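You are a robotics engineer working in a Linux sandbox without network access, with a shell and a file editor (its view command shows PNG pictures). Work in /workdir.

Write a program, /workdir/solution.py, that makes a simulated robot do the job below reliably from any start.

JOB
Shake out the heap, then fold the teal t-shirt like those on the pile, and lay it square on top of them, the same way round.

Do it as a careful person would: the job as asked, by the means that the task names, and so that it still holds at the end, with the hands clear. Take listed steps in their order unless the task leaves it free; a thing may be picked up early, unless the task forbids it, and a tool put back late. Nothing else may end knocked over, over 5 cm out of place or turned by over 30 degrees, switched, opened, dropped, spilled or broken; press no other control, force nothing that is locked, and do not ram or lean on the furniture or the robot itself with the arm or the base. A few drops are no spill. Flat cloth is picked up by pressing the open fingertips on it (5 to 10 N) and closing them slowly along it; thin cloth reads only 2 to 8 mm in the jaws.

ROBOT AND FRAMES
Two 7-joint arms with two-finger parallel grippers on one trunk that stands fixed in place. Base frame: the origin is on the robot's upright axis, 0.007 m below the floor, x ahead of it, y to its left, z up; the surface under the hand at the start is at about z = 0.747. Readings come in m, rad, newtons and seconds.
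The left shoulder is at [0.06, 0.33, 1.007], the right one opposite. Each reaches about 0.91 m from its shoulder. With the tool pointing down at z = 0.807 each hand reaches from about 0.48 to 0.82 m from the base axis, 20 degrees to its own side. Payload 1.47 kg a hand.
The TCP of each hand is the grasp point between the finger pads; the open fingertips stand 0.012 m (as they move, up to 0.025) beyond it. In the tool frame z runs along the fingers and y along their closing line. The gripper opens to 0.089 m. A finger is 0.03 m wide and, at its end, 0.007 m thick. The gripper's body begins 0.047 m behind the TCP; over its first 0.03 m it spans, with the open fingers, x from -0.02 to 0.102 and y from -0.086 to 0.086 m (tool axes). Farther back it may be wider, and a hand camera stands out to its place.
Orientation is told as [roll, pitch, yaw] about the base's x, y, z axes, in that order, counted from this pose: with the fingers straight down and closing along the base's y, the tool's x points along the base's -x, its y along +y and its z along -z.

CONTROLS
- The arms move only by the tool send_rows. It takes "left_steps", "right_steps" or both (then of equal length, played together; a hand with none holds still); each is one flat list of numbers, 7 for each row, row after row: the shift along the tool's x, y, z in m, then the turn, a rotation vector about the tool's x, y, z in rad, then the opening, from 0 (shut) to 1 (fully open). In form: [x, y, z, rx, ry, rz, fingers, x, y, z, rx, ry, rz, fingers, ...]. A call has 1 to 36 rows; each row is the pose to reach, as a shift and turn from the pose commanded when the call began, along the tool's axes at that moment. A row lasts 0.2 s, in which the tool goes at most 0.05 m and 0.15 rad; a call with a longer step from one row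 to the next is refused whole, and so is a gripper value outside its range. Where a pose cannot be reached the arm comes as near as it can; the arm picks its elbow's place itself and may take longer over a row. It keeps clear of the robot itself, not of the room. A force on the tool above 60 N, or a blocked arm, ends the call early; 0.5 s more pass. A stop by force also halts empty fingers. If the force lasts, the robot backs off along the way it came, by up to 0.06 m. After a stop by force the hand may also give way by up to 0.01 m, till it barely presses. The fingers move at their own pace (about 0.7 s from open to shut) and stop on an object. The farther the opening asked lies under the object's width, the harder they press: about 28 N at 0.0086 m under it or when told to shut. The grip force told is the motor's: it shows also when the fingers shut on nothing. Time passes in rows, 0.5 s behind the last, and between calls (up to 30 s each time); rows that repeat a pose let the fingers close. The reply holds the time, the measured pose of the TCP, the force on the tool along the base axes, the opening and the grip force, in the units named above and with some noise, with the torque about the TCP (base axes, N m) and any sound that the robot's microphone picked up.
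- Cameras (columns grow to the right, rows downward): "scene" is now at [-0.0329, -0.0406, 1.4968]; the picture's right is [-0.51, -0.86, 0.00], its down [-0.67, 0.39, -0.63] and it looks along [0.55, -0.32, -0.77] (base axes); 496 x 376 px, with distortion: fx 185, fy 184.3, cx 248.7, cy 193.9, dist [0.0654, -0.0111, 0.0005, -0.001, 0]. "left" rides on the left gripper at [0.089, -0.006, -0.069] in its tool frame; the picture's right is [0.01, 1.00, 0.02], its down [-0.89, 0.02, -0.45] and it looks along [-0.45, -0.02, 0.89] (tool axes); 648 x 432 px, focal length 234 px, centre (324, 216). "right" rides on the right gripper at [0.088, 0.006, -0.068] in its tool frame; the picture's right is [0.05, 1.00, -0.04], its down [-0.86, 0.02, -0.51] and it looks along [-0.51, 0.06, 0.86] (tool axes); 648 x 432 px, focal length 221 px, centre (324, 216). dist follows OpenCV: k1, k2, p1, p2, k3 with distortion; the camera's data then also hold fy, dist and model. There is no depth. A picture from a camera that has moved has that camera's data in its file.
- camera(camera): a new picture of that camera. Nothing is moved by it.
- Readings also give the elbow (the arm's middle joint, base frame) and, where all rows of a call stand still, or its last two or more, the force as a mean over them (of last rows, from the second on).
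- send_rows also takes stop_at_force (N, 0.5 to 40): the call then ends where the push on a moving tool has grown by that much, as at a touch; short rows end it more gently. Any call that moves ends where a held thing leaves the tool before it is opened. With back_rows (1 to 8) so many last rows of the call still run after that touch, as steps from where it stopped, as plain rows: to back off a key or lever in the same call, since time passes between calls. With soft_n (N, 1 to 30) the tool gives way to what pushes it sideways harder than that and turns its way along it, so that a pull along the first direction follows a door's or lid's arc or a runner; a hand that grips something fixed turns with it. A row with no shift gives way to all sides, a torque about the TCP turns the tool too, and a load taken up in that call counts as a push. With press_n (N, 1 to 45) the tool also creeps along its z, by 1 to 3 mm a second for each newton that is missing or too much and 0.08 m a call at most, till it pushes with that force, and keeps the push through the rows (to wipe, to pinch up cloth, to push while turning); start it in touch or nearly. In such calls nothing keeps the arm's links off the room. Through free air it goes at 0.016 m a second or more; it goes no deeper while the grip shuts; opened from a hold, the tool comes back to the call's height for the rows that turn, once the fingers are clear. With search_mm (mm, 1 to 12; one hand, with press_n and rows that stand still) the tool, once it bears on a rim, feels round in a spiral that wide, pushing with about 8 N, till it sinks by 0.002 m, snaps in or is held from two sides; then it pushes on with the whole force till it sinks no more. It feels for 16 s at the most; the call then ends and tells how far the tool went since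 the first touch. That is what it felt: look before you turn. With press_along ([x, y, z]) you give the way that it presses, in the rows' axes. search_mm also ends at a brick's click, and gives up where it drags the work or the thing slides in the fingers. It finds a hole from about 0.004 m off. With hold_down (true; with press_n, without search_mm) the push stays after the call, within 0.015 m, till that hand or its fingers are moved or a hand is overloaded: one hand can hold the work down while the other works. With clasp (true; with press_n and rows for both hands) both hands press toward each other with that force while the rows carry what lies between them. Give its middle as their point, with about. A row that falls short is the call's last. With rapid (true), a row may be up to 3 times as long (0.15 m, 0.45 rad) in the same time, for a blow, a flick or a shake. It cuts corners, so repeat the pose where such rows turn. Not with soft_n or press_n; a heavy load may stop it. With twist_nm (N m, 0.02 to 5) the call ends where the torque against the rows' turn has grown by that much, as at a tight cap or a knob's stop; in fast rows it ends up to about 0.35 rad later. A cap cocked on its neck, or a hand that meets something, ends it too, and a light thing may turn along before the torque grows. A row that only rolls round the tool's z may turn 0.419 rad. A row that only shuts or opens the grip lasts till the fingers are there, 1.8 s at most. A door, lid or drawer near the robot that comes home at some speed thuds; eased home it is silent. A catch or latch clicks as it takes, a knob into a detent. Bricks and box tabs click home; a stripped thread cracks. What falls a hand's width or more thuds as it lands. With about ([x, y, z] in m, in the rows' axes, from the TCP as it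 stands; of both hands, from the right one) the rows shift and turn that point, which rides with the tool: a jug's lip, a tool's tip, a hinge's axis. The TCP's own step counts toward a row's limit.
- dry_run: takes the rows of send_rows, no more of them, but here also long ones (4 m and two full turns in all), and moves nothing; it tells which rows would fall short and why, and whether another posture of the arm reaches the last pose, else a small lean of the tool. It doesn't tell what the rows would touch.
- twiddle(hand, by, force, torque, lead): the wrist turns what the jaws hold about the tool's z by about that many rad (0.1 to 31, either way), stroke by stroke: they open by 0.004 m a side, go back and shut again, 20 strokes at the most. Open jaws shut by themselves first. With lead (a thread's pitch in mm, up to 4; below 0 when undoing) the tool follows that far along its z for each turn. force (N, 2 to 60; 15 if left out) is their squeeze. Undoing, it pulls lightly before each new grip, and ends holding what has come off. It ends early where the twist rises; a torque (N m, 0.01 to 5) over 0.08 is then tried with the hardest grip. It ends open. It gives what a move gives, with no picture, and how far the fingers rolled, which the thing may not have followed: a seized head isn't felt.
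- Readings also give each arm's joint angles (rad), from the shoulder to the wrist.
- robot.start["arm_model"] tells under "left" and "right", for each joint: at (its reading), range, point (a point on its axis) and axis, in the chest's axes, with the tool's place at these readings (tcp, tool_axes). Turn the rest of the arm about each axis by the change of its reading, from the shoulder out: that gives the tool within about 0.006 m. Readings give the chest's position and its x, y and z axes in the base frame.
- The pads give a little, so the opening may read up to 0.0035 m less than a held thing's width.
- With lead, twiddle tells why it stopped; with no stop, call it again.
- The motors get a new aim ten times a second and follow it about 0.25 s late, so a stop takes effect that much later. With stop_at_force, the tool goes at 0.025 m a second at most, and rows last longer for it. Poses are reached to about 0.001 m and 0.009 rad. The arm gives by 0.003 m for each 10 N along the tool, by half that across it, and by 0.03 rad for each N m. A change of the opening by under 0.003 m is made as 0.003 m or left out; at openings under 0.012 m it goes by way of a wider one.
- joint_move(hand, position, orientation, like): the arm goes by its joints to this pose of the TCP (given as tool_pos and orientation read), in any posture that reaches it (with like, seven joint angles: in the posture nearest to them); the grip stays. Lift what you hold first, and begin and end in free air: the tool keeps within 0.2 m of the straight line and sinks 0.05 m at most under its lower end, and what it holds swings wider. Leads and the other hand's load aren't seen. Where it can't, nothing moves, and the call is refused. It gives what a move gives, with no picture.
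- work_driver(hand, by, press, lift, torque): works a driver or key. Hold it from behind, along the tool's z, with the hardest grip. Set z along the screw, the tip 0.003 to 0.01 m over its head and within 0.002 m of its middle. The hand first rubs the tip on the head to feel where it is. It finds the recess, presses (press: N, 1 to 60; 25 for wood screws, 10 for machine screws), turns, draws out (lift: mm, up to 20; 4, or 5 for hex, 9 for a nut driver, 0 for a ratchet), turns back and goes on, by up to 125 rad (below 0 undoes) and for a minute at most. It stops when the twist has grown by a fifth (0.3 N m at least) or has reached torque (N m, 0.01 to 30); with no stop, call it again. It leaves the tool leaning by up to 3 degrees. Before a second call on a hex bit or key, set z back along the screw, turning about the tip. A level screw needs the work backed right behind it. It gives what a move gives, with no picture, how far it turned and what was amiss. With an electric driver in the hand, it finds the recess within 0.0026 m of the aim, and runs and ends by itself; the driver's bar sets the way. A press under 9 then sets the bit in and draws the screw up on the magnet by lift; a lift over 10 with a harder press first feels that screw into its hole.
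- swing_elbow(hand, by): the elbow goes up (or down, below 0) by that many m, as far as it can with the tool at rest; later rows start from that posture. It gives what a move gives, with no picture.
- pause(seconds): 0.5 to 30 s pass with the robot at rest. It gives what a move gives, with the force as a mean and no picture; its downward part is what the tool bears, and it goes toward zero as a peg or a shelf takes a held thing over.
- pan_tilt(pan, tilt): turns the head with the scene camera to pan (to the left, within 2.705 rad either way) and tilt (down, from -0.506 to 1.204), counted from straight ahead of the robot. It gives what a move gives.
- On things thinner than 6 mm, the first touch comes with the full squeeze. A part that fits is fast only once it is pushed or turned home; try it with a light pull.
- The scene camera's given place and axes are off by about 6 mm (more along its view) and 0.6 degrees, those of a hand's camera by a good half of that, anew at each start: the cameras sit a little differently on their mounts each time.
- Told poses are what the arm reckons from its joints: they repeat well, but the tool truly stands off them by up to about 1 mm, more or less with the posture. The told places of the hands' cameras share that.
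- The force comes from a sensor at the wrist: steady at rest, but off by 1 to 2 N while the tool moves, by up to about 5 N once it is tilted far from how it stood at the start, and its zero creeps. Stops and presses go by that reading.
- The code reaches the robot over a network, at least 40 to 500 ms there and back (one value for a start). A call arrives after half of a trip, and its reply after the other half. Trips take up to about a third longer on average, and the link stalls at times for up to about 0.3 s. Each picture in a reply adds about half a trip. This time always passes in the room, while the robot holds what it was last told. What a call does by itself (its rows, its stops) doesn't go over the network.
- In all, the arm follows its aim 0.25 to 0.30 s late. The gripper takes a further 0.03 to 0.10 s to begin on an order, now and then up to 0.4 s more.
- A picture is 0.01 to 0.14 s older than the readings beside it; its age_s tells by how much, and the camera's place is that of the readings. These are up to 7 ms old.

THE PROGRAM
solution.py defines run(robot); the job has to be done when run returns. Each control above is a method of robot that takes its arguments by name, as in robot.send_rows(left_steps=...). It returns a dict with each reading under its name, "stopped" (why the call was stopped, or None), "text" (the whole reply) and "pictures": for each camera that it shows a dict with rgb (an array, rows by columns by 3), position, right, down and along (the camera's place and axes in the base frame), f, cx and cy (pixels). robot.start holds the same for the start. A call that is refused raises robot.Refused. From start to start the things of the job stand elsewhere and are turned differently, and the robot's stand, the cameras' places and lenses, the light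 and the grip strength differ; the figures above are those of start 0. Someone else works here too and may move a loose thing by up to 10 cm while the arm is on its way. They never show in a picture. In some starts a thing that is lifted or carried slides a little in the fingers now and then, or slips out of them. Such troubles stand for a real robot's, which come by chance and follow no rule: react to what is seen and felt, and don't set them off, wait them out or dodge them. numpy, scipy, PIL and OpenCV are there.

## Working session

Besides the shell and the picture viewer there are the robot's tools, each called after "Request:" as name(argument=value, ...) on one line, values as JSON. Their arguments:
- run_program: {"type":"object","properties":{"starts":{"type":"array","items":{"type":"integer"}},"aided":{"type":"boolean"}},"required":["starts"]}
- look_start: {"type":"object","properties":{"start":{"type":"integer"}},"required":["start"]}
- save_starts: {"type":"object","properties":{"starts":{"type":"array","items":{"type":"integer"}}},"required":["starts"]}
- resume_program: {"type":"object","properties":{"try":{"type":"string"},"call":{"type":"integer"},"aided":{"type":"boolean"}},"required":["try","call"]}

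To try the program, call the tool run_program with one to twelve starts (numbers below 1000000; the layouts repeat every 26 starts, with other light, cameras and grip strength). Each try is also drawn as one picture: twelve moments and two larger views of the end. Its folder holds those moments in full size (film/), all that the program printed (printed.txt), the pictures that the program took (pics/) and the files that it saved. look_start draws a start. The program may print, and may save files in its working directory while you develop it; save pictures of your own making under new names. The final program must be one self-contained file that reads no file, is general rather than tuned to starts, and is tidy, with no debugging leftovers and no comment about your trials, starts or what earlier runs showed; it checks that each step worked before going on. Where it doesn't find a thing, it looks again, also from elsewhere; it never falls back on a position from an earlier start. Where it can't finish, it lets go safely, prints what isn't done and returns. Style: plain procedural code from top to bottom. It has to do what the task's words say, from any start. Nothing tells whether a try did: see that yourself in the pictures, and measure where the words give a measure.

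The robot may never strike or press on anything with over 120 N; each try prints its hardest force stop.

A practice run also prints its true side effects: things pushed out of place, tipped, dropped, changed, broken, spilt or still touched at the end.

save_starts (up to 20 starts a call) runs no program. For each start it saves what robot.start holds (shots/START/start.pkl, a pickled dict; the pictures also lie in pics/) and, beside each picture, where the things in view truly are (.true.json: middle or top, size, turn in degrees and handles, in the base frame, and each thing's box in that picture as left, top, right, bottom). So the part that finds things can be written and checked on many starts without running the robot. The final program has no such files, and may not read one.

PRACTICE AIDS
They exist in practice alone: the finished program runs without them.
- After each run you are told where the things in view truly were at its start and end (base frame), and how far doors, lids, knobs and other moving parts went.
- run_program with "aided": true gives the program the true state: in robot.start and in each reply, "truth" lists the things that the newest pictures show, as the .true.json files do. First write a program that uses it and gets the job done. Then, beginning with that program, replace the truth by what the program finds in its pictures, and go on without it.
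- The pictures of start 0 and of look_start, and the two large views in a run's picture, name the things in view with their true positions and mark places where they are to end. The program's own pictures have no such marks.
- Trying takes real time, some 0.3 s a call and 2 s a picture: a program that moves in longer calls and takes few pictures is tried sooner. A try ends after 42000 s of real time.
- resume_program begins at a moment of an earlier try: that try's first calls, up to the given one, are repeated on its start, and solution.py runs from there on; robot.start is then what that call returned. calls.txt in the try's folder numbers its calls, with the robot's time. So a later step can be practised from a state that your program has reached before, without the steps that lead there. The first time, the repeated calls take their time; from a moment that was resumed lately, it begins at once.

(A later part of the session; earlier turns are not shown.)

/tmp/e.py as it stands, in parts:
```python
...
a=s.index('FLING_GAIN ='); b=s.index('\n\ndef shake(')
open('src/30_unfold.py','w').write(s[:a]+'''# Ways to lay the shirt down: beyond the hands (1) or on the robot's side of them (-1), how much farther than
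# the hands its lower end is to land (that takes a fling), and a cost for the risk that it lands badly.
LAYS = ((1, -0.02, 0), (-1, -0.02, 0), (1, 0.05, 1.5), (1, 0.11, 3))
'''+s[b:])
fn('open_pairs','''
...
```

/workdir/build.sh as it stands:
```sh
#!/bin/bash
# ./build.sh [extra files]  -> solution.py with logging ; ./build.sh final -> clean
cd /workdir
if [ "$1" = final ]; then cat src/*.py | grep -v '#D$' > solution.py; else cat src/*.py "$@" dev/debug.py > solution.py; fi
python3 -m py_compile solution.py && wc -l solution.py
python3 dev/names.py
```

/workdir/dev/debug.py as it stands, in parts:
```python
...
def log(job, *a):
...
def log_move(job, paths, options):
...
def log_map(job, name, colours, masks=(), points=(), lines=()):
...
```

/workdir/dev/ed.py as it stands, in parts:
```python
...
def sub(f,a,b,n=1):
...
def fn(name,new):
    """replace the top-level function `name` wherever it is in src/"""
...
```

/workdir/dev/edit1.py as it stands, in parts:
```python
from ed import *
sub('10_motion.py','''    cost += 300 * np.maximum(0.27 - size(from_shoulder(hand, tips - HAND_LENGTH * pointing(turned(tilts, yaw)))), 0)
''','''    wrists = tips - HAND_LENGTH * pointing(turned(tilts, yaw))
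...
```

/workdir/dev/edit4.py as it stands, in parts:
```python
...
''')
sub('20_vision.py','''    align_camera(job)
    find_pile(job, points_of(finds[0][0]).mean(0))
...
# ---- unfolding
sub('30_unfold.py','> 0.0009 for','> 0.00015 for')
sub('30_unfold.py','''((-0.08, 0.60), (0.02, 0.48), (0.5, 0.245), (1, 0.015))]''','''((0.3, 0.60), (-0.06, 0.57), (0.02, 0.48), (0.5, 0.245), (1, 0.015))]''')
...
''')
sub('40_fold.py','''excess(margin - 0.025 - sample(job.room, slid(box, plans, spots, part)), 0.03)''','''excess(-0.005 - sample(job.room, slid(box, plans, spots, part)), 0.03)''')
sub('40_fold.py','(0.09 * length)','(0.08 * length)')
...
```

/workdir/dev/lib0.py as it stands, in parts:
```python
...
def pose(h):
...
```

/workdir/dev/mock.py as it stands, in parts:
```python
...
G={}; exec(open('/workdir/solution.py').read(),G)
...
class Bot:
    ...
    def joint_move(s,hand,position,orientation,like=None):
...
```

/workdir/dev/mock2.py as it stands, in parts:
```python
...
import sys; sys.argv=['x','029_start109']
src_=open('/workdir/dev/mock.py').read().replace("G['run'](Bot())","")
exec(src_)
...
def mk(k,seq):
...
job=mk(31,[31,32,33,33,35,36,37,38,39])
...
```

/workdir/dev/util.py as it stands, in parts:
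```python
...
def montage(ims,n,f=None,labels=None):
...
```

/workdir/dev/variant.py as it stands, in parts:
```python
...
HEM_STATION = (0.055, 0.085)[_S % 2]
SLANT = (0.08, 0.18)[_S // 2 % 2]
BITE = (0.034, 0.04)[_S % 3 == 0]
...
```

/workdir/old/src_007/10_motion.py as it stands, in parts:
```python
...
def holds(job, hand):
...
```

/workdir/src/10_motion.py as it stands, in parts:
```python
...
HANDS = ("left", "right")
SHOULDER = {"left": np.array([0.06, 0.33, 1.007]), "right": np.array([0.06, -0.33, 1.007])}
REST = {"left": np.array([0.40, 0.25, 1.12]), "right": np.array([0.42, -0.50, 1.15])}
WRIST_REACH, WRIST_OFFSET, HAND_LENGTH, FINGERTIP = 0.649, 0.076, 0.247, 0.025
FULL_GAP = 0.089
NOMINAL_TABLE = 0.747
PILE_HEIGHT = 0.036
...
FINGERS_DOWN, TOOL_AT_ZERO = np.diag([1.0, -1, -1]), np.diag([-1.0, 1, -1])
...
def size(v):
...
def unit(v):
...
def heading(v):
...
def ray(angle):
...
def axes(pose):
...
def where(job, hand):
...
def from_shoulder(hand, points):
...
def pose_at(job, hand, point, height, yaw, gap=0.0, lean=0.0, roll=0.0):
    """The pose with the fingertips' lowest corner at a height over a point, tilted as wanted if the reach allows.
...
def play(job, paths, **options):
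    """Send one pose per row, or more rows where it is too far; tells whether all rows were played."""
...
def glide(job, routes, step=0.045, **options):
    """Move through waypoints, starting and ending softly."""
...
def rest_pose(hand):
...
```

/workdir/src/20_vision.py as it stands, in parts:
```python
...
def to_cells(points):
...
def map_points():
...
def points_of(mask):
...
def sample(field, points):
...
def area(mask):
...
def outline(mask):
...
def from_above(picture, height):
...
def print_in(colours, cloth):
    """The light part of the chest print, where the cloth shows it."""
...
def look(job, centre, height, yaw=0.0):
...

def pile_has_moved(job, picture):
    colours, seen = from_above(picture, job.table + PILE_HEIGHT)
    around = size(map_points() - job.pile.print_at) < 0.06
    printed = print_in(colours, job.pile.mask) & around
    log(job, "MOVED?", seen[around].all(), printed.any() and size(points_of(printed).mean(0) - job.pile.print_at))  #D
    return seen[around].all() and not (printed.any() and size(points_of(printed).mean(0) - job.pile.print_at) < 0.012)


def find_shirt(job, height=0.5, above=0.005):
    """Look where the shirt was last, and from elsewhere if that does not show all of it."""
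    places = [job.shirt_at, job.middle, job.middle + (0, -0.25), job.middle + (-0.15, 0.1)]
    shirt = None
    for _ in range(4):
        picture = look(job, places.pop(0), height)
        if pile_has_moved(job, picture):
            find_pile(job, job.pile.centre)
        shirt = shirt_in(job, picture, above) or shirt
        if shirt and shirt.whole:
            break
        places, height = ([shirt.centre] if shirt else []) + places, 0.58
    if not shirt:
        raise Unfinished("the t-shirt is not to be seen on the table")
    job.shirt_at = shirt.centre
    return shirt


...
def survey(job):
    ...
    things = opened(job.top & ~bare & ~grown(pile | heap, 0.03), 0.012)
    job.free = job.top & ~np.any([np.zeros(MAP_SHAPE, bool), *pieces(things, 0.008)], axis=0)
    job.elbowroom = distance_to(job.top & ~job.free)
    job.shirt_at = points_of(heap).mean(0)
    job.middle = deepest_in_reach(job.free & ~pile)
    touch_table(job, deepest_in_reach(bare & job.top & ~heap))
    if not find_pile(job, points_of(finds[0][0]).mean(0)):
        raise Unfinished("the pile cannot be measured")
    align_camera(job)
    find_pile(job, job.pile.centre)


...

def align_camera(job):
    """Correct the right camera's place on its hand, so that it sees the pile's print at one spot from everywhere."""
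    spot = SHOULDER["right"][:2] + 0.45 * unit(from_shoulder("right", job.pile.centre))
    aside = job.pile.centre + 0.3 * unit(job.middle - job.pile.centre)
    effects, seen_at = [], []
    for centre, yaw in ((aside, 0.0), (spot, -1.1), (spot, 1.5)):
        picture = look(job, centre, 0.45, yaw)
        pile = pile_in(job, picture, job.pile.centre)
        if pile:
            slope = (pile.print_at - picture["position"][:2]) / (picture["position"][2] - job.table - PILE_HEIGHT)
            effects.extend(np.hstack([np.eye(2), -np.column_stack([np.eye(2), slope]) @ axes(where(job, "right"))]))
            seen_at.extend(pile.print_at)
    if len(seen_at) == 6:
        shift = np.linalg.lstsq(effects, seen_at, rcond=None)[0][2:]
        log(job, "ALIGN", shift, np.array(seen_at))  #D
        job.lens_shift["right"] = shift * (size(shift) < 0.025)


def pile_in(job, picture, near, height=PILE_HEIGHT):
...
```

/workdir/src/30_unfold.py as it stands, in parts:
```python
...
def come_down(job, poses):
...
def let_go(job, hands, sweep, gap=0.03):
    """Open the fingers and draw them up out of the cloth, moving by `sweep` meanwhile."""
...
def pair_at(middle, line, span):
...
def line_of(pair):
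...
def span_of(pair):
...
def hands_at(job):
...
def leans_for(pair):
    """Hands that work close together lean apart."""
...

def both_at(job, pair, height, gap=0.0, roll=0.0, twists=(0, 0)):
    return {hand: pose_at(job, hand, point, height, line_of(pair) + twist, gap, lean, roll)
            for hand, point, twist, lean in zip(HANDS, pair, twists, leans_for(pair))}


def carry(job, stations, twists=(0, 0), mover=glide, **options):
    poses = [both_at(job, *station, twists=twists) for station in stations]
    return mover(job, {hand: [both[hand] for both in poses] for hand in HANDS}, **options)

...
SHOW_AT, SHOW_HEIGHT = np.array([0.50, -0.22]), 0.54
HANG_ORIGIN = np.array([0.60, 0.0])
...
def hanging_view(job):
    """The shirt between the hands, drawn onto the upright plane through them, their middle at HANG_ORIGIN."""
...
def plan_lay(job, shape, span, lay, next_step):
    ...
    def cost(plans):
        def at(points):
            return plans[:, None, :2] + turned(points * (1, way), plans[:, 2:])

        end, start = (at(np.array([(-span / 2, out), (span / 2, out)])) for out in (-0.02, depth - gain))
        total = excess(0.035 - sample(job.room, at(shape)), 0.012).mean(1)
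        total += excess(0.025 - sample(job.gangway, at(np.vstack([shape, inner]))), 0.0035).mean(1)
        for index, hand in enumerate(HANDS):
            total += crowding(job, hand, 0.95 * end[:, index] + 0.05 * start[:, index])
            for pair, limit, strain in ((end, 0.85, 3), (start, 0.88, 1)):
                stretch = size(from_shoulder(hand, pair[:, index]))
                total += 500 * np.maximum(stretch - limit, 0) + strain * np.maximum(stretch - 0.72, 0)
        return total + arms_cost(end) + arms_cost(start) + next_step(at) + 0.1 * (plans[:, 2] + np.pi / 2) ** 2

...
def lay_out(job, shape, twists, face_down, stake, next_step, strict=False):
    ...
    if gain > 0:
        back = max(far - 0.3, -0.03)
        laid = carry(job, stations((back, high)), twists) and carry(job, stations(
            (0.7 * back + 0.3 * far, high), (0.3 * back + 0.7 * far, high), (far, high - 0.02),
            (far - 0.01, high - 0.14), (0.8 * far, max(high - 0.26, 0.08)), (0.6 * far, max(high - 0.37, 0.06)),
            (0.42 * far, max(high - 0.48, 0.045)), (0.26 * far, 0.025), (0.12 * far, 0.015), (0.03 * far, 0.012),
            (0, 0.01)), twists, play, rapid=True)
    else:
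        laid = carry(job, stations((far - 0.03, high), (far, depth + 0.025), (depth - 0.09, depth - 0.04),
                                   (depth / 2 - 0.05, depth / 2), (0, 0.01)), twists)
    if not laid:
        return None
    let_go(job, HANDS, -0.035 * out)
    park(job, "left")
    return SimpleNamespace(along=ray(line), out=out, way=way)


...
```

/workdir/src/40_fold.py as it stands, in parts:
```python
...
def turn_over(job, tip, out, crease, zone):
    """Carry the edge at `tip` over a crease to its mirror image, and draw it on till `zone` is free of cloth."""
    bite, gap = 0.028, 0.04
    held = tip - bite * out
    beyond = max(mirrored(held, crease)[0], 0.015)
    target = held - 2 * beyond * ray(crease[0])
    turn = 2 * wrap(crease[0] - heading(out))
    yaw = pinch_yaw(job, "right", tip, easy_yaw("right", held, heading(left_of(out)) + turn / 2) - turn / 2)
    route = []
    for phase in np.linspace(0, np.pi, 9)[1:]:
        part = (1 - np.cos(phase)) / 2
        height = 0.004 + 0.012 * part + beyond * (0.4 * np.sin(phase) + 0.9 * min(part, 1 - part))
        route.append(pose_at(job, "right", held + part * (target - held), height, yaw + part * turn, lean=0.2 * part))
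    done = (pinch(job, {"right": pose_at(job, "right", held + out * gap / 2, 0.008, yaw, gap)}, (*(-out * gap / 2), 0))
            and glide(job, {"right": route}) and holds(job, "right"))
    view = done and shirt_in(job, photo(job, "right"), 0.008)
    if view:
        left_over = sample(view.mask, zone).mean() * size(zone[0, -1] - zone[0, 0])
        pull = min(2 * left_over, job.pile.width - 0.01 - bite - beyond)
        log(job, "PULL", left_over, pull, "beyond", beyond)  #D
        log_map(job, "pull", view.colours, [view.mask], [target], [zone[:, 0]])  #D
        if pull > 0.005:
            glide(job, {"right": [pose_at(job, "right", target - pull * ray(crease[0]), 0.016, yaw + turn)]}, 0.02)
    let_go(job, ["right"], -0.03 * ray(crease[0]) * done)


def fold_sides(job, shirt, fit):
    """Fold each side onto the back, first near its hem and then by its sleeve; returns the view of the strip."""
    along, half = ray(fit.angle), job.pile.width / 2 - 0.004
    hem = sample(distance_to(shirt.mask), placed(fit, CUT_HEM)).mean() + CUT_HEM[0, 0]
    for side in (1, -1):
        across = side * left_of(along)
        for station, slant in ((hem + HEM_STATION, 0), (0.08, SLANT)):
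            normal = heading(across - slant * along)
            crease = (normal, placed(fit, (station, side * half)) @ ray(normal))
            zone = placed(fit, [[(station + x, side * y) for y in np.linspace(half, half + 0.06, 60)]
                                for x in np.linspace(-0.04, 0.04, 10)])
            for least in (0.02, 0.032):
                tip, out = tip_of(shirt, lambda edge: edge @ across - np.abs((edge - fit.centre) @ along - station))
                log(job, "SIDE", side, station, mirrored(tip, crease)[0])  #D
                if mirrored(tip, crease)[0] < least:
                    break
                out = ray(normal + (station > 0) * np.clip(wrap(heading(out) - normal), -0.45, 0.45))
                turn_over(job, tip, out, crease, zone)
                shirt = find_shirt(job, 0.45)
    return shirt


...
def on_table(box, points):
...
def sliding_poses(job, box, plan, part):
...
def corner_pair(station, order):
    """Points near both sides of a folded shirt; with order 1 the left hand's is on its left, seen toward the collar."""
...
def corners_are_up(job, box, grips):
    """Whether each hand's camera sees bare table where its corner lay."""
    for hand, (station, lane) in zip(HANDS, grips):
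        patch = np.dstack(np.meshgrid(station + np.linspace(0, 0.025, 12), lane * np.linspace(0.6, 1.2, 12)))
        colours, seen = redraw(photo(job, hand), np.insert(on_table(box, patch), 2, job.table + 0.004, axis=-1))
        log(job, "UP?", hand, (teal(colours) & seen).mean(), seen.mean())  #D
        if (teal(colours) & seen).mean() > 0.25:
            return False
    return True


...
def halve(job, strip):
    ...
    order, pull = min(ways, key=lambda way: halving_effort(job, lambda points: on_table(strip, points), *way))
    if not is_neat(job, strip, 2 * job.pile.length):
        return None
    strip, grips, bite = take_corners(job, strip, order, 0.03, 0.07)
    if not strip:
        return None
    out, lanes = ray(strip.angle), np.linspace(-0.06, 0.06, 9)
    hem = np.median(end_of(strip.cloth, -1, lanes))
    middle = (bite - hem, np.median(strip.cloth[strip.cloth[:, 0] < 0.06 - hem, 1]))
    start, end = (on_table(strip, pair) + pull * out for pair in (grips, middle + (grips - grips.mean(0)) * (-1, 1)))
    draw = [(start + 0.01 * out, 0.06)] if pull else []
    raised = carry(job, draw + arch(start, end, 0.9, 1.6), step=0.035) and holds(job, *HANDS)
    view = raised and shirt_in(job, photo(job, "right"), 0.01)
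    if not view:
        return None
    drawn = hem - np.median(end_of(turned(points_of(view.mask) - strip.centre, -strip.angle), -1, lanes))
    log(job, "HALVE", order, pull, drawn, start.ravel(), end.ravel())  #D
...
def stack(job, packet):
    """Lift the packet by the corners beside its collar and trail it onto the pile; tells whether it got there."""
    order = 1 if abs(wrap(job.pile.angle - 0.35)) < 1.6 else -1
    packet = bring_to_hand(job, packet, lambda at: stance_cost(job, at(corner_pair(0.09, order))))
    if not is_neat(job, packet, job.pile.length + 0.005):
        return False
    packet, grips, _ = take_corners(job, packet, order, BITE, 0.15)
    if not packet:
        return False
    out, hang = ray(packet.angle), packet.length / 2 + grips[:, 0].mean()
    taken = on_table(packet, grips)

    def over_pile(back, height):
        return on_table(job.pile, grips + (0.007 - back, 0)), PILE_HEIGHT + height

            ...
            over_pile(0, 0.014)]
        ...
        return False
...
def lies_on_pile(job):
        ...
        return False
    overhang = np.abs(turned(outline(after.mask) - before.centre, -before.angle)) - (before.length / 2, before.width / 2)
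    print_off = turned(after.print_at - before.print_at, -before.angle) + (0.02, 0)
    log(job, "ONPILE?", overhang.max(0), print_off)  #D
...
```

```bash
cd /workdir && cat > dev/edit5.py <<'E'
import sys; sys.path.insert(0,'/workdir/dev')
from ed import *
sub('10_motion.py','"left": np.array([0.40, 0.25, 1.12])','"left": np.array([0.38, 0.50, 1.12])')
fn('pile_has_moved','''
def print_shift(job, picture):
    """How far from its place a picture shows the pile's print; None if that place is hidden."""
    colours, seen = from_above(picture, job.table + PILE_HEIGHT)
    around = size(map_points() - job.pile.print_at) < 0.052
    printed = points_of(print_in(colours, job.pile.mask) & around)
    if not seen[around].all():
        return None
    return printed.mean(0) - job.pile.print_at if len(printed) else np.ones(2)
''')
sub('20_vision.py','''        if pile_has_moved(job, picture):
''','''        moved = print_shift(job, picture)
        log(job, "MOVED?", moved)  #D
        if moved is not None and size(moved) > 0.012:
''')
fn('align_camera','''
def align_camera(job):
    """Correct the right camera's place on its hand, so that it sees the pile's print at one spot from everywhere."""
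    spot = SHOULDER["right"][:2] + 0.45 * unit(from_shoulder("right", job.pile.centre))
    aside = job.pile.centre + 0.3 * unit(job.middle - job.pile.centre) - (0.06, 0)
    effects, shifts = [], []
    for centre, yaw in ((aside, 0.0), (spot, -0.9), (spot, 1.5)):
        picture = look(job, centre, 0.5, yaw)
        shift = print_shift(job, picture)
        if shift is not None:
            slope = (job.pile.print_at - picture["position"][:2]) / (picture["position"][2] - job.table - PILE_HEIGHT)
            effects.extend(np.hstack([np.eye(2), -np.column_stack([np.eye(2), slope]) @ axes(where(job, "right"))]))
            shifts.extend(shift)
    if len(shifts) == 6:
        correction = np.linalg.lstsq(effects, shifts, rcond=None)[0][2:]
        log(job, "ALIGN", correction, np.array(shifts))  #D
        job.lens_shift["right"] = correction * (size(correction) < 0.025)
''')
fn('both_at','''
def both_at(job, pair, height, gap=0.0, roll=0.0, twists=(0, 0)):
    """The poses of both hands; in the air, hands that are one behind the other roll toward their own sides."""
    line = line_of(pair)
    apart = (line - np.clip(line, -2.1, -0.8)) * min(3.5 * height, 0.55)
    return {hand: pose_at(job, hand, point, height, line + twist, gap, lean, roll + side * apart)
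            for hand, side, point, twist, lean in zip(HANDS, (-1, 1), pair, twists, leans_for(pair))}
''')
sub('30_unfold.py','for out in (-0.02, depth - gain))','for out in (-0.028, depth - gain))')
sub('30_unfold.py','''(depth - 0.09, depth - 0.04),
                                   (depth / 2 - 0.05, depth / 2), (0, 0.01)), twists)''','''(depth - 0.085, depth - 0.04),
                                   (depth / 2 - 0.045, depth / 2), (-0.015, 0.01)), twists)''')
sub('30_unfold.py','let_go(job, HANDS, -0.035 * out)','let_go(job, HANDS, -0.03 * out)')
sub('40_fold.py','    bite, gap = 0.028, 0.04\n','    bite, gap = 0.028 + np.clip(0.04 - sample(job.gangway, tip), 0, 0.035), 0.04\n')
sub('40_fold.py','((hem + HEM_STATION, 0), (0.08, SLANT))','((hem + 0.05, -0.06), (0.08, 0.12))')
sub('40_fold.py','middle = (bite - hem,','middle = (bite + 0.021 - hem,')
sub('40_fold.py','order, BITE, 0.15)','order, 0.04, 0.15)')
sub('40_fold.py','station + np.linspace(0, 0.025, 12)','station + np.linspace(-0.014, 0.012, 12)')
sub('40_fold.py','-before.angle) + (0.02, 0)','-before.angle)')
sub('40_fold.py','grips + (0.007 - back, 0)','grips + (0.004 - back, 0)')
E
python3 - <<'E'
import pickle
s=pickle.load(open('/workdir/shots/1/start.pkl','rb'))
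for h in ('left','right'):
    m=s['arm_model'][h]
    print(h, [j['range'] for j in (m['joints'] if 'joints' in m else m)] if not isinstance(m,dict) or 'joints' in m else m.keys())
E
cat dev/sides.py | head -30; grep -E "SIDE|PULL" runs/030_start138/log.txt runs/030_start130/log.txt runs/030_start140/log.txt | cut -c1-150
```

```text
left dict_keys(['at', 'range', 'point', 'axis', 'slides', 'tcp', 'tool_axes'])
right dict_keys(['at', 'range', 'point', 'axis', 'slides', 'tcp', 'tool_axes'])
# sides.py run... : the looks during the side folds, in the shirt's frame
from t_fit import *
ims=[];L=[];R=float(os.environ.get('R',0.0019))
for d in sys.argv[1:]:
    k=0;ks=[]
    for l in open(f'runs/{d}/log.txt'):
        if ' photo ' in l: k=int(l.split(' photo ')[1].split()[0])
        if 'OPEN?' in l: ks=[k]
        if ' SIDE ' in l and k not in ks: ks.append(k)
    job,p,T=ph(d,ks[0]); sh=shirt_in(job,p)
    fit=fit_open(sh,heading(np.array(T['neck'][:2])-np.array(T['own_corners'])[:2,:2].mean(0)))
    n=int(os.environ.get('NC',5))
    for k in (ks[:n-1]+ks[-1:]*n)[:n]:
        job,p,T=ph(d,k)
        g=np.dstack(np.meshgrid(np.arange(0.24,-0.24,-R),np.arange(0.25,-0.25,-R),indexing='ij'))
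        im=redraw(p,np.insert(placed(fit,g),2,job.table+0.01,axis=-1))[0]; c=im.shape[0]//2
        im=np.clip((im/np.median(im[c-30:c+30,c-20:c+20,1]))**1.5*130,0,255).astype('u1').copy()
        px=lambda q:np.rint(((0.24,0.25)-np.array(q))[...,::-1]/R).astype('i4')
        for y in (-.088,.088): cv2.polylines(im,[px([(.24,y),(-.24,y)])],False,(255,255,0),1)
        ims.append(im);L.append(d.split('start')[1]+' #%d'%k)
montage(ims,n,'view/a.png',L)
runs/030_start138/log.txt:[78 273/2573] SIDE 1 -0.14732580058276654 0.07528246526052995
runs/030_start138/log.txt:[82 285/2675] PULL 0.0017 0.0034 beyond 0.04728246526052993
runs/030_start138/log.txt:[85 293/2715] SIDE 1 -0.14732580058276654 0.001743367103763327
runs/030_start138/log.txt:[85 293/2715] SIDE 1 0.08 0.0706860557095037
runs/030_start138/log.txt:[89 304/2838] PULL 0.011699999999999999 0.023399999999999997 beyond 0.043244600105714515
runs/030_start138/log.txt:[93 313/2918] SIDE 1 0.08 -0.0006063651260951319
runs/030_start138/log.txt:[93 313/2918] SIDE -1 -0.14732580058276654 0.07803456039248585
runs/030_start138/log.txt:[97 324/3013] PULL 0.004800000000000001 0.009600000000000003 beyond 0.05003456039248583
runs/030_start138/log.txt:[101 334/3079] SIDE -1 -0.14732580058276654 -0.006274269174061653
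runs/030_start138/log.txt:[101 334/3079] SIDE -1 0.08 0.09858945409177744
runs/030_start138/log.txt:[105 346/3199] PULL 0.0012999999999999993 0.0025999999999999986 beyond 0.0733769352259025
runs/030_start138/log.txt:[108 352/3254] SIDE -1 0.08 -0.0036958952335556794
runs/030_start130/log.txt:[98 357/3427] SIDE 1 -0.15685714254155755 0.07868627491034597
runs/030_start130/log.txt:[102 368/3513] PULL 0.0 0.0 beyond 0.05068627491034594
runs/030_start130/log.txt:[105 374/3553] SIDE 1 -0.15685714254155755 -0.006808289047015026
runs/030_start130/log.txt:[105 374/3553] SIDE 1 0.08 0.08522313821023342
runs/030_start130/log.txt:[109 384/3685] PULL 0.009199999999999998 0.018399999999999996 beyond 0.058181458110805995
runs/030_start130/log.txt:[113 391/3748] SIDE 1 0.08 0.0006188323988496336
runs/030_start130/log.txt:[113 391/3748] SIDE -1 -0.15685714254155755 0.08262229500041923
runs/030_start130/log.txt:[117 401/3843] PULL 0.0 0.0 beyond 0.05462229500041921
runs/030_start130/log.txt:[120 408/3888] SIDE -1 -0.15685714254155755 -0.00524118785994071
runs/030_start130/log.txt:[120 408/3888] SIDE -1 0.08 0.08796822270041693
runs/030_start130/log.txt:[124 418/4015] PULL 0.0015999999999999999 0.0031999999999999997 beyond 0.06275570383454199
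runs/030_start130/log.txt:[127 424/4056] SIDE -1 0.08 0.0014782314243353967
runs/030_start140/log.txt:[76 250/2287] SIDE 1 -0.15399999948218465 0.07572413449767343
runs/030_start140/log.txt:[80 260/2373] PULL 0.0 0.0 beyond 0.04772413449767343
runs/030_start140/log.txt:[83 265/2404] SIDE 1 -0.15399999948218465 -0.004499441871503973
runs/030_start140/log.txt:[83 265/2404] SIDE 1 0.08 0.09468886299385743
runs/030_start140/log.txt:[87 275/2506] PULL 0.0046 0.0092 beyond 0.06728667918475928
runs/030_start140/log.txt:[91 282/2563] SIDE 1 0.08 0.0029075705033323462
runs/030_start140/log.txt:[91 282/2563] SIDE -1 -0.15399999948218465 0.07713177100850771
runs/030_start140/log.txt:[95 292/2651] PULL 0.008300000000000009 0.016600000000000018 beyond 0.049131771008507685
runs/030_start140/log.txt:[99 299/2704] SIDE -1 -0.15399999948218465 -0.005245450537215868
runs/030_start140/log.txt:[99 299/2704] SIDE -1 0.08 0.10556887029845902
runs/030_start140/log.txt:[103 309/2806] PULL 0.006200000000000001 0.012400000000000001 beyond 0.08035635143258413
runs/030_start140/log.txt:[107 316/2869] SIDE -1 0.08 -0.0004334120575514855
```

```bash
cd /workdir && python3 dev/sides.py 030_start130 030_start138 030_start140
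```

```text
(no output)
```

View /workdir/view/a.png

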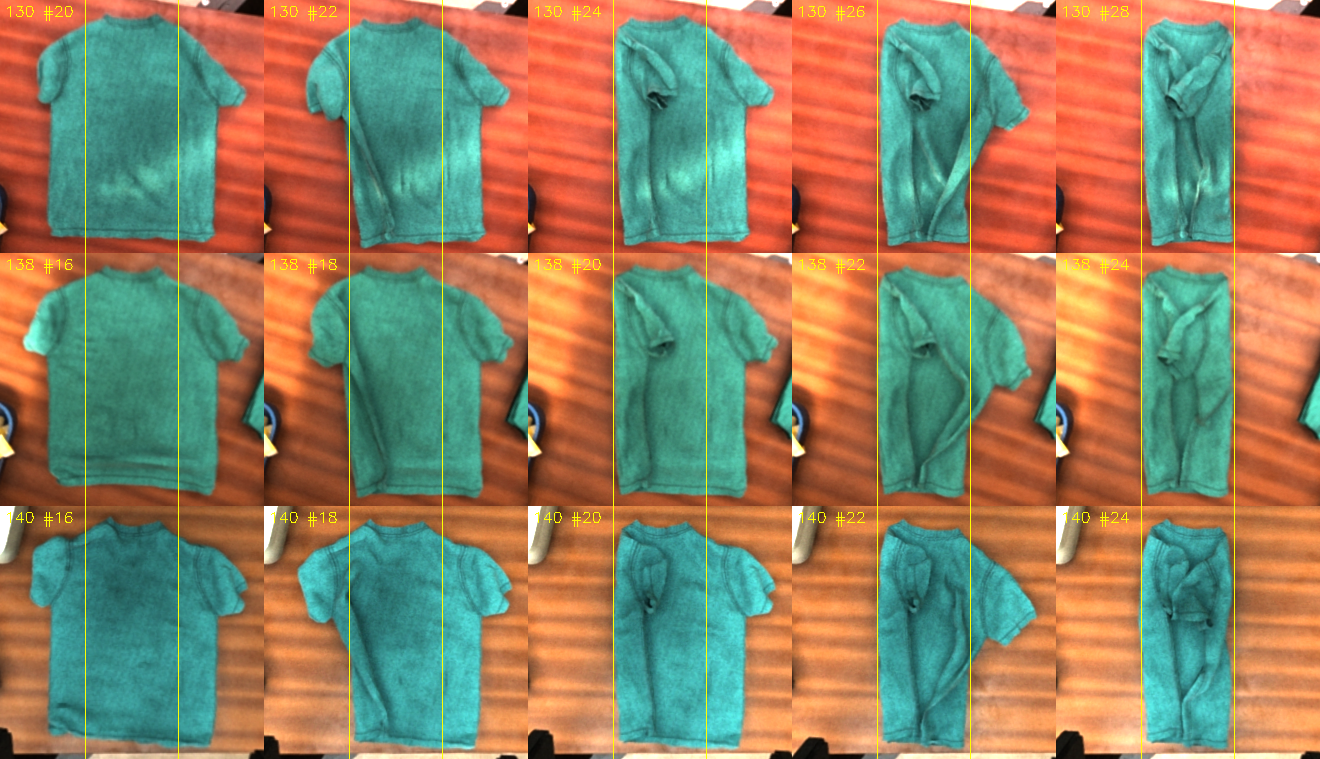

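```bash
cd /workdir && grep -h '!!' runs/030_start1{30,39,41}/log.txt | grep -v stop_at_force | cut -c1-520; grep -h AIM runs/030_start1{30,31,35,36,37,39,40,41}/log.txt | python3 -c "
import sys,re
for l in sys.stdin: print(re.sub(r'(\d\.\d{2})\d+',r'\1',l.strip())[:170])"; python3 -c "
import pickle
s=pickle.load(open('/workdir/shots/1/start.pkl','rb')); print(s['arm_model']['right']['range'])"
```

```text
[148 487/4642]  mv l [ 0.459 -0.188  0.875 -1.004  0.175 -0.275] F[0.7, 0.0, -0.1] g49.2:0 r [ 0.525 -0.293  0.884 -1.004 -0.059  0.101] F[-0.3, -0.1, 0.1] g49.7:0  !! stopped in row 4 (left hand): the held thing left the tool; the commanded pose is now the measured one ['stopped in row 4 (left hand): the held thing left the tool; the commanded pose is now the measured one']
[125 400/3330]  mv l [ 0.517 -0.243  0.893 -2.121 -0.148 -0.234] F[0.2, 0.1, 0.6] g49.6:0  !! None ['left hand out of reach, approached as far as the arm can: row 2 (row 2: the arm is stretched; short by 0.005 m and 0.0 rad)']
[139 402/3521]  mv l [ 0.579 -0.308  0.861 -1.329  0.218 -0.526] F[-0.5, -0.1, 0.6] g0.0:14 r [ 0.612 -0.441  0.859 -1.338 -0.032  0.105] F[0.0, -0.5, -0.2] g3.3:16  !! stopped in row 9 (left hand): the held thing left the tool; the commanded pose is now the measured one ['stopped in row 9 (left hand): the held thing left the tool; the commanded pose is now the measured one']
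[127 424/4057] AIM 2.92 0.31 [ 0.52 -0.39] -2.92 0.42 0.16 [-0.03   0.09  0.     0.     0.   ] [114.66 105.57 101.91 ]
[132 439/4144] AIM 0.69 0.31 [ 0.49 -0.34] -2.94 0.41 0.18 [-0.01  0.04  0.00  0.13  0.05] [0.59 0.32 0.15]
[145 475/4517] AIM 5.24 0.00 [ 0.59 -0.31] 0.11 0.21 0.18 [-0.10  0.08  -0.02  0.03 -0.05] [0.36 0.13 0.18]
[152 496/4651] AIM 0.00 0.00 [ 0.49 -0.24] 0.04 0.21 0.18 [-0.00  0.00 -0.    -0.06 -0.05] [0.00 0.00 0.00]
[144 437/4574] AIM 0.34 0.12 [ 0.49 -0.29] 0.18 0.42 0.18 [-0.03   0.02  0.06 -0.15 -0.05] [0.29  0.13 0.24]
[156 464/4789] AIM 340.82 66.05 [ 0.36 -0.30] -2.83 0.21 0.18 [0.13 0.16 1.25 0.06 0.05] [0.72 0.    0.71]
[164 487/4912] AIM 64.56 0.05 [ 0.49  -0.14] -1.56 0.21 0.18 [ 0.03 -0.07  1.41  0.05 -0.05] [0.03 0.    0.04 ]
[172 509/5036] AIM 0.10 0.00 [ 0.51 -0.21] -0.19 0.21 0.19 [-0.01  0.01  0.11 -0.06 -0.06 ] [0.02 0.00 0.   ]
[127 372/3466] AIM 28.21 1.16 [ 0.55 -0.36] 0.22 0.40 0.18 [-0.03  0.03  0.05 -0.03 -0.05] [0.62 0.23 0.06]
[133 392/3571] AIM 3.36 1.11 [ 0.51 -0.33] 0.23 0.39 0.19 [-0.00  0.00  0.05 -0.09 -0.06] [0.36 0.28 0.22]
[139 413/3655] AIM 2.14 1.16 [ 0.51 -0.33] 0.24 0.39 0.20 [-0.00  0.00  0.03 -0.12 -0.06] [0.51 0.41 0.32]
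[145 434/3727] AIM 1.59 1.16 [ 0.51 -0.33] 0.26 0.39 0.20 [-0.00  0.00  0.03 -0.09 -0.06] [0.23 0.20 0.18]
[158 465/3992] AIM 258.66 44.70 [ 0.45 -0.36] 3.06 0.24 0.26 [ 0.08   0.08 -1.65 -0.04  0.08] [0.65 0.01  0.65]
[164 490/4174] AIM 7.02 0.00 [ 0.52  -0.27] 0.97 0.30 0.24 [-0.     0.00 -0.33 -0.11 -0.08] [0. 0. 0.]
[171 508/4215] AIM 0.00 0.00 [ 0.52  -0.25] 0.38 0.33 0.19 [-0.02 -0.00 -0.00 -0.09 -0.06] [0.06  0.00 0.00]
[129 374/3603] AIM 34.31 0.24 [ 0.5   -0.35] -0.01 0.41 0.18 [-0.02  0.05  0.26 -0.04 -0.05] [0.33 0.06 0.00]
[137 398/3719] AIM 0.41 0.27 [ 0.47 -0.31 ] 0.18 0.40 0.18 [ 0.00  0.00  0.07 -0.15 -0.05] [0.29 0.21 0.14]
[150 429/4061] AIM 375.44 145.80 [ 0.35 -0.34] -2.94 0.21 0.18 [ 0.08  0.08 -0.58  0.03  0.05] [0.17 0.12 0.00]
[156 450/4188] AIM 144.44 6.86 [ 0.43  -0.25] 2.73 0.21 0.18 [ 0.01 -0.09 -1.9   -0.06  0.04] [0.74 0.    0.73]
[164 481/4399] AIM 5.36 0.00 [ 0.44 -0.35 ] 0.80 0.22 0.18 [-0.00  0.00 -0.3   -0.07 -0.05] [0.00 0.00 0.00]
[170 499/4508] AIM 0.01 0.00 [ 0.44 -0.34] 0.51 0.22 0.18 [-0.     0.00 -0.01 -0.07 -0.05] [0.00 0.00 0.00]
[112 333/3093] AIM 8.15 1.15 [ 0.51 -0.44] -2.93 0.43 0.17 [-0.04  0.07  0.     0.     0.   ] [137.10 114.79 109.17]
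[117 347/3164] AIM 6.63 1.06 [ 0.49 -0.41] -2.99 0.41 0.19 [-0.03   0.06  0.06  0.03  0.06] [0.77 0.21 0.03]
[123 368/3253] AIM 1.11 1.05 [ 0.46 -0.36] -2.94 0.40 0.20 [-0.00  0.01 -0.00  0.14  0.06] [0.59  0.45 0.34]
[136 400/3547] AIM 17.59 0.00 [ 0.59 -0.32] 0.00 0.21 0.21 [-0.17  0.03  -0.05  0.03 -0.07 ] [0.13 0.00 0.12]
[142 418/3717] AIM 0.01 0.00 [ 0.42 -0.29] -0.08 0.21 0.21 [-0.00 -0.     0.07 -0.06 -0.07 ] [0.01 0.00 0.00]
[114 364/3157] AIM 6.89 0.53 [ 0.5   -0.40] -3.07 0.43 0.17 [0.00 0.09 0.    0.    0.   ] [113.70 105.88 101.38]
[121 384/3233] AIM 1.93 0.36 [ 0.50 -0.36 ] -3.10 0.41 0.20 [-0.03  0.04  0.19  0.06  0.06] [0.41 0.09 0.01]
[128 408/3340] AIM 0.70 0.37 [ 0.47 -0.32] -2.98 0.42 0.20 [-0.00  0.00  0.07  0.14  0.06] [0.29 0.20 0.12]
[141 442/3724] AIM 52.69 0.03 [ 0.66  -0.29] -0.02 0.22 0.21 [-0.24 -0.02 -0.06  0.04 -0.07] [0.28  0.00 0.27]
[147 463/3892] AIM 0.04 0.00 [ 0.41 -0.32] -0.11 0.22 0.22 [-0.01 -0.00  0.21 -0.07 -0.07] [0.09 0.04 0.00]
[107 316/2870] AIM 4.87 0.57 [ 0.49 -0.33] 0.08 0.43 0.17 [-0.02 -0.00  0.13 -0.08 -0.05] [0.32 0.19  0.10]
[113 339/2955] AIM 0.61 0.62 [ 0.46 -0.34] 0.20 0.42 0.16 [ 0.00  0.00  0.00 -0.12 -0.05 ] [0.31 0.30 0.28]
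[125 370/3265] AIM 381.28 40.79 [ 0.38 -0.36] -2.92 0.22 0.18 [0.02 0.15 1.47 0.06 0.03 ] [0.52 0.    0.52]
[132 393/3435] AIM 43.69 0.01 [ 0.41 -0.21] -1.47 0.22 0.18 [ 0.03 -0.03   1.33  0.04  -0.05] [0.03 0.    0.02]
[140 417/3620] AIM 0.11 0.00 [ 0.44 -0.23] -0.22 0.22 0.18 [-0.00  0.00  0.15 -0.05 -0.05] [0.01 0.    0.   ]
[120 350/3171] AIM 9.34 2.19 [ 0.48 -0.43] -3.00 0.41 0.18 [-0.03  0.06  0.     0.     0.   ] [126.36  113.04 109.76]
[125 364/3235] AIM 6.61 1.95 [ 0.47 -0.41] -3.02 0.41 0.19 [0.00 0.02 0.11 0.03 0.06] [0.59 0.39 0.26]
[131 384/3324] AIM 2.37 1.93 [ 0.47 -0.39] -2.94 0.40 0.18 [0.00 0.00 0.02 0.08 0.06 ] [0.63 0.58 0.53]
[[-3.05433, 3.05433], [-2.02458, 2.05949], [-3.05433, 3.05433], [-0.05236, 3.15905], [-3.05433, 3.05433], [-1.65806, 3.10669], [-3.05433, 3.05433]]
```

```bash
cd /workdir && cat > dev/t_pk.py <<'E'
from t_fit import *
ims=[];L=[]
for d in sorted(sum((glob.glob('runs/%s*'%a) for a in sys.argv[1:]),[])):
    for f in sorted(glob.glob(d+'/m*_packet.jpg')):
        im=cv2.imread(f)[::-1,::-1,::-1].transpose(1,0,2); c=to_cells(HANG_ORIGIN).astype(int)
        ims.append(cv2.resize(im[c[1]-190:c[1]+30,c[0]-100:c[0]+100][::-1],None,fx=1.2,fy=1.2)); L.append(d[-3:])
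montage(ims,8,'view/a.png',L)
E
python3 dev/t_pk.py 030
```

```text
(no output)
```

View /workdir/view/a.png

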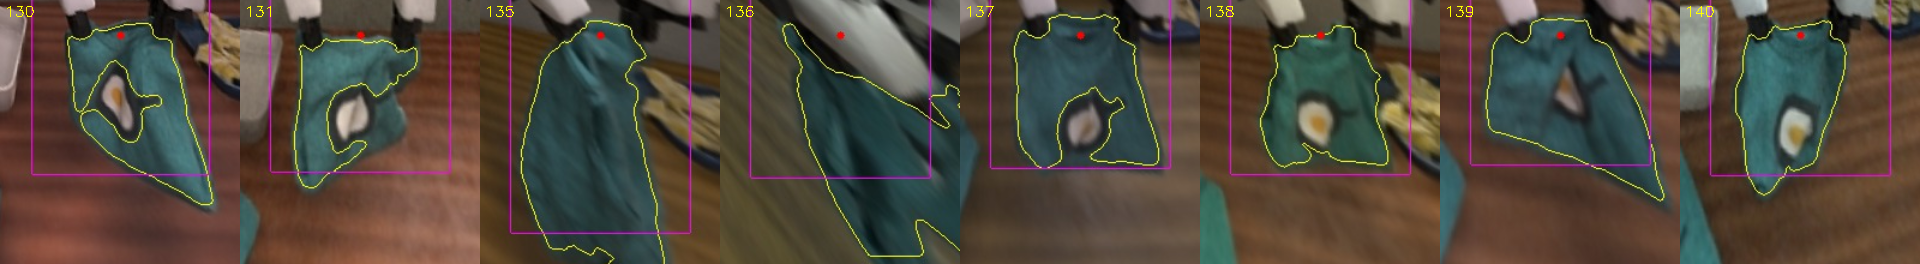

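```bash
cd /workdir && python3 - <<'E'
s=open('dev/edit5.py').read()
s=s.replace("""sub('40_fold.py','((hem + HEM_STATION, 0), (0.08, SLANT))','((hem + 0.05, -0.06), (0.08, 0.12))')\n""","""sub('40_fold.py','station, slant in ((hem + HEM_STATION, 0), (0.08, SLANT)):\\n            normal = heading(across - slant * along)','station, slant, wider in ((hem + 0.05, 0, 0.002), (0.08, 0.12, -0.003)):\\n            normal, half = heading(across - slant * along), job.pile.width / 2 + wider')
sub('40_fold.py','along, half = ray(fit.angle), job.pile.width / 2 - 0.004','along = ray(fit.angle)')
""")
s+='''
sub('40_fold.py',"""    for _ in range(5):
        plan = min(""","""    for slides in range(5):
        plan = min(""")
sub('40_fold.py','if now < 1.2 * then + 0.7:','if now < 1.2 * then + 1 + 0.5 * slides:')
sub('40_fold.py',"""        poses = [sliding_poses(job, box, plan, part) for part in (0, 0, *np.linspace(0, 1, rows))]
        pressed = come_down(job, poses[0])
        if pressed:
            glide(job, {hand: [both[hand] for both in poses] for hand in poses[0]}, press_n=4)
""","""        poses = [sliding_poses(job, box, plan, part) for part in np.linspace(0, 1, rows)]
        pressed = come_down(job, poses[0]) and play(job, {hand: [poses[0][hand]] * 7 for hand in poses[0]}, press_n=4)
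        if pressed:
            glide(job, {hand: [where(job, hand) + both[hand] - poses[0][hand] for both in poses] for hand in poses[0]},
                  press_n=4)
""")
sub('40_fold.py','return total + 0.7','return total + 1')
fn('unwind',"""
def unwind(job, hand, pose):
    \\"\\"\\"Bring an empty hand to a pose in free air with the elbow up and the wrist within its range, if it can.\\"\\"\\"
    outward = float(heading(from_shoulder(hand, pose)))
    with suppress(job.robot.Refused):
        job.reply = job.robot.joint_move(
            hand=hand, position=pose[:3].tolist(),
            orientation=Rotation.from_matrix(axes(pose) @ TOOL_AT_ZERO).as_euler("xyz").tolist(),
            like=[outward if hand == "right" else -outward, -0.2, 0, 1.7, 0, 1.5, 0])
        job.yaw[hand] = pose[3]
        log_move(job, {hand: [where(job, hand)]}, {"joint": 1})  #D
""")
sub('10_motion.py','from types import','from contextlib import suppress\\nfrom types import')
fn('hangs_together',"""
def hangs_together(job, hang):
    \\"\\"\\"Whether no layer has dropped out of the packet that hangs between the hands.\\"\\"\\"
    hanging = hanging_view(job)
    sag = HANG_ORIGIN[1] - outline(hanging.mask)[:, 1].min() - hang if hanging else 0
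    log(job, "TOGETHER?", sag, hanging and area(hanging.mask), hanging and area(hanging.print))  #D
    hanging and log_map(job, "packet", hanging.colours, [hanging.mask], [HANG_ORIGIN, HANG_ORIGIN - (0, hang)])  #D
    return holds(job, *HANDS) and sag < SAG
""")
sub('40_fold.py',"""    up = [(taken - 0.3 * hang * out, 0.7 * hang), (taken - 0.7 * hang * out, hang + 0.19)]
    down = [*turning_way(up[-1][0], *over_pile(hang + 0.04, hang + 0.07)),
""","""    lifted, shown = (taken - 0.7 * hang * out, hang + 0.15), (pair_at(SHOW_AT, -np.pi / 2, span_of(taken)), SHOW_HEIGHT)
    up = [(taken - 0.3 * hang * out, 0.7 * hang), *turning_way(lifted, shown)]
    down = [*turning_way(shown, over_pile(hang + 0.04, hang + 0.07)),
""")
fn('turning_way',"""
def turning_way(start, end):
    \\"\\"\\"Stations from one to another that keep the hands equally far apart.\\"\\"\\"
    way = np.linspace(*([*pair.mean(0), line_of(pair), height] for pair, height in (start, end)), 6)
    return [(pair_at(np.array(middle), line, span_of(start[0])), height) for *middle, line, height in way]
""")
'''
open('dev/edit5.py','w').write(s)
E
python3 dev/edit5.py && cat > dev/variant.py <<'E'
ROUNDS = 11
SAG = 0.09
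def leeway_of(job):
    return 1.0 if job.rounds > 3 else 1.6
_neat = is_neat
def is_neat(job, box, length):
    _neat(job, box, length)
    job.rounds = 0
    return True
_lies = lies_on_pile
def lies_on_pile(job):
    log(job, "RESULT", _lies(job))
    return True
E
./build.sh dev/variant.py && python3 dev/mock.py 030_start138; grep -v " mv " /tmp/mock/log.txt | grep -v photo | cut -c1-150 | tail -30; cat dev/mock2.py
```

```text
1490 solution.py
Not done: the t-shirt is not to be seen on the table
[69 0/4] LAY 0.36911547156965696 [ 0.422 -0.348] -1.3079857906320889 way 1 gain -0.02 depth 0.40499999999999986 span 0.2978616459015288 [0.369 3.424 1
[75 0/4] MOVED? [-0.001  0.006]
[78 0/4] MOVED? [-0.002  0.006]
[78 0/4] OPEN? [1.333 2.596 1.266 0.484] error 0.009808412 print 0.0
[78 0/4] PAIR 'sleeves' [ 0.681 -0.14   0.713 -0.366]
[84 0/5] HANG span 0.34086822009463946 open 0.20599189396428963 error 0.04427203864702991 print 0.002584 []
[84 0/5] LAY 0.004853174777716066 [ 0.334 -0.235] -1.3504971035162825 way 1 gain -0.02 depth 0.3999999999999999 span 0.32886822009463945 [0.005 0.545 
[90 0/5] MOVED? [-0.002  0.006]
[90 0/6] CREASED 0.0035035532785529064 []
[90 0/6] SINGLE tip [ 0.776 -0.312] 0.004000000189989805
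[99 0/6] MOVED? [-0.002  0.005]
[99 0/6] CREASED 0.003955538348406828 []
[99 0/6] ROPE 0.3017139478024514 0.0
[99 0/6] SINGLE end [ 0.464 -0.168] 0.018781399354338646
[108 0/6] MOVED? [-0.002  0.005]
[108 0/7] CREASED 0.009449574967650785 []
[108 0/7] ROPE 0.40016574664905735 7.01217589442247
[108 0/7] SINGLE flank [ 0.344 -0.366] 0.014000000432133675
[117 0/7] MOVED? [-0.001  0.004]
[117 0/7] CREASED 0.009242163174058557 []
[117 0/7] ROPE 0.2770665810180994 0.0020786956175059073
[117 0/7] SINGLE end [ 0.546 -0.17 ] 0.0020000000949949026
[126 0/7] MOVED? [-0.002  0.005]
[126 0/7] ROPE 0.16382955297722368 0.0
[126 0/7] SINGLE flank [ 0.668 -0.21 ] 0.0
[135 0/8] MOVED? [0.019 0.004]
[141 0/8] PILE [ 0.461 -0.048] 0.13093619768613252 0.24061444435880164 0.1963346567032406 print [ 0.424 -0.036]
[144 0/8] MOVED? [0. 0.]
[147 0/8] MOVED? [0. 0.]
[150 0/8] MOVED? [0. 0.]
# smoke test of single steps on recorded pictures
import sys; sys.argv=['x','029_start109']
src_=open('/workdir/dev/mock.py').read().replace("G['run'](Bot())","")
exec(src_)
from types import SimpleNamespace
class B2(Bot):
    seq=[]
    def camera(s,camera):
        k=s.seq.pop(0); assert P[k-1]['hand']==camera,(k,camera); return dict(pictures={camera:P[k-1]['picture']})
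sys.path.insert(0,'/workdir/dev'); from util import ph
def mk(k,seq):
    b=B2(); b.seq=list(seq); job=ph(sys.argv[1],k)[0]; job.robot=G['_Wrap'](b); job.reply=b.r(); job.yaw=dict(left=0,right=0); job.lens_shift=dict(left=np.zeros(3),right=np.zeros(3)); return job
G['bring_to_hand']=lambda job,box,effort:(effort(lambda p:G['on_table'](box,p)),box)[1]
G['unhidden']=lambda p,pose:p['clear']
job=mk(31,[31,32,33,33,35,36,37,38,39])
T=ph(sys.argv[1],31)[2]; a=G['heading'](np.array(T['neck'])-T['centre'])
pk=G['halve'](job,G['find_box'](job,a)); print(G['stack'](job,pk)); print(G['_lies'](job),G['take_back'](job)); G['set_down'](job)
```

```bash
cd /workdir && grep -E "ALIGN|Trace" /tmp/mock/log.txt; grep ALIGN runs/030_start138/log.txt; sed -i "s/^G\['bring_to_hand'\]=.*/_bth=G['bring_to_hand']; G['bring_to_hand']=lambda job,box,effort:(effort(lambda p:G['on_table'](box,p)),box)[1]/" dev/mock2.py && cat >> dev/mock2.py <<'E'
job=mk(31,[31]*9); _bth(job,G['find_box'](job,a),lambda at:G['stance_cost'](job,at(G['corner_pair'](0.09,-1))))
E
python3 dev/mock2.py; grep -v " mv " /tmp/mock/log.txt | grep -v photo | cut -c1-150 | tail -22
cat > dev/x_arms2.py <<'E'

def run(robot):
    job = SimpleNamespace(robot=robot, reply=robot.start, table=NOMINAL_TABLE + 0.1, yaw=dict.fromkeys(HANDS, 0.0), gap=dict.fromkeys(HANDS, FULL_GAP))
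    hang = 0.17
    for centre, angle, order in (((0.478, 0.154), 1.75, 1), ((0.45, -0.02), 1.6, 1), ((0.42, -0.05), 1.2, 1), ((0.48, -0.08), -1.0, 1), ((0.46, 0.05), -1.2, 1), ((0.46, -0.03), 1.8, -1), ((0.46, 0.0), -1.6, -1)):
        for hand in HANDS: unwind(job, hand, rest_pose(hand))
        pile = SimpleNamespace(centre=np.array(centre), angle=angle)
        grips = corner_pair(0.065, order)
        over = lambda back, height: (on_table(pile, grips + (0.004 - back, 0)), PILE_HEIGHT + height)
        shown = (pair_at(SHOW_AT, -np.pi / 2, 0.14), SHOW_HEIGHT - 0.1)
        out = []
        for st in [shown, *turning_way(shown, over(hang + 0.04, hang + 0.07))[1:], *(over(b * hang, r * hang) for b, r in ((1.03, 1.03), (0.6, 0.72), (0.2, 0.35))), over(0, 0.014)]:
            ok = carry(job, [st])
            f = max(size(job.reply[h + '_ft_force']) for h in HANDS)
            out.append('%s%d' % ('' if ok else '!', f))
            if not ok:
                out.append([l for l in job.reply['text'].split('\n') if 'reach' in l or 'stopped' in l][0][-110:])
                break
        print(centre, angle, order, *out)
        carry(job, [(hands_at(job), 0.25), *turning_way((hands_at(job), 0.25), shown)])
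        glide(job, {h: [rest_pose(h)] for h in HANDS})
E
./build.sh dev/variant.py dev/x_arms2.py
```

```text
[24 0/1] ALIGN [ 0.007  0.003 -0.006] [ 0.001 -0.005  0.004  0.003  0.001 -0.006]
[23 56/58] ALIGN [ 0.006  0.003 -0.006] [ 0.399 -0.04   0.402 -0.033  0.399 -0.042]
True
False True
[3 0/0] MOVED? [-0.    -0.002]
[3 0/0] NEAT? [0.395 0.748 0.372 1.087] 0.41289925141490763 0.192670256249071
[7 0/1] UP? left 0.0 1.0
[8 0/1] UP? right 0.0 1.0
[10 0/1] HALVE -1 0.09 0.016094801357654676 [ 0.276 -0.278  0.291 -0.415] [ 0.594 -0.242  0.597 -0.38 ]
[16 0/1] MOVED? [-0.    -0.002]
[16 0/1] NEAT? [0.524 0.435 0.31  0.708] 0.20904469879714493 0.18639083175545623
[20 0/1] UP? left 0.0 1.0
[21 0/1] UP? right 0.0 1.0
[23 0/1] TOGETHER? 0 None None
[29 0/1] PILE [0.417 0.011] 0.20153973651153123 0.22541561258813475 0.18723564296610967 print [0.352 0.007]
[29 0/1] ONPILE? [0.024 0.009] [-0.033 -0.004]
[3 0/1] MOVED? [-0.    -0.002]
[3 0/2] AIM 0.0001124185378095653 8.978620806617078e-05 [ 0.541 -0.312] -3.0779560076328005 0.41289925141490763 0.192670256249071 [ 0.001  0.    -0.03
1511 solution.py
```

Request:
run_program(starts=[168], aided=true)

```text
start 168: the program ran to its end; ended at 248 s after 94 calls; force stops 0; side effects: none; picture: runs/031_start168/film.png
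truly, at the start (base frame, m): teal t-shirt middle [0.556, -0.262, 0.769], its own corners (two of the hem, then the upper outer ends) [[0.583, -0.281, 0.735], [0.569, -0.251, 0.735], [0.491, -0.194, 0.734], [0.523, -0.358, 0.734]], the middle of its top edge [0.474, -0.268, 0.735], 20% lying open; folded teal t-shirt middle [0.478, 0.154, 0.763]; folded teal t-shirt middle [0.47, 0.158, 0.743]
truly, at the end (base frame, m): teal t-shirt middle [0.556, -0.262, 0.769], its own corners (two of the hem, then the upper outer ends) [[0.583, -0.281, 0.735], [0.569, -0.251, 0.735], [0.491, -0.194, 0.734], [0.523, -0.358, 0.734]], the middle of its top edge [0.474, -0.268, 0.735], 20% lying open
(0.478, 0.154) 1.75 1 2 1 0 1 1 1 1 1 1 1
(0.45, -0.02) 1.6 1 1 1 0 0 1 1 1 1 1 0
(0.42, -0.05) 1.2 1 1 1 1 0 0 0 1 0 0 0
(0.48, -0.08) -1.0 1 1 0 0 0 0 0 0 0 0 0
(0.46, 0.05) -1.2 1 1 0 0 0 0 !0 s far as the arm can: row 4 (row 4: joint 7 at its end (1 is at the shoulder); short by 0.004 m and 0.017 rad)
(0.46, -0.03) 1.8 -1 1 1 1 1 0 0 0 0 0 1
(0.46, 0.0) -1.6 -1 1 0 0 1 0 1 1 1 0 1
```

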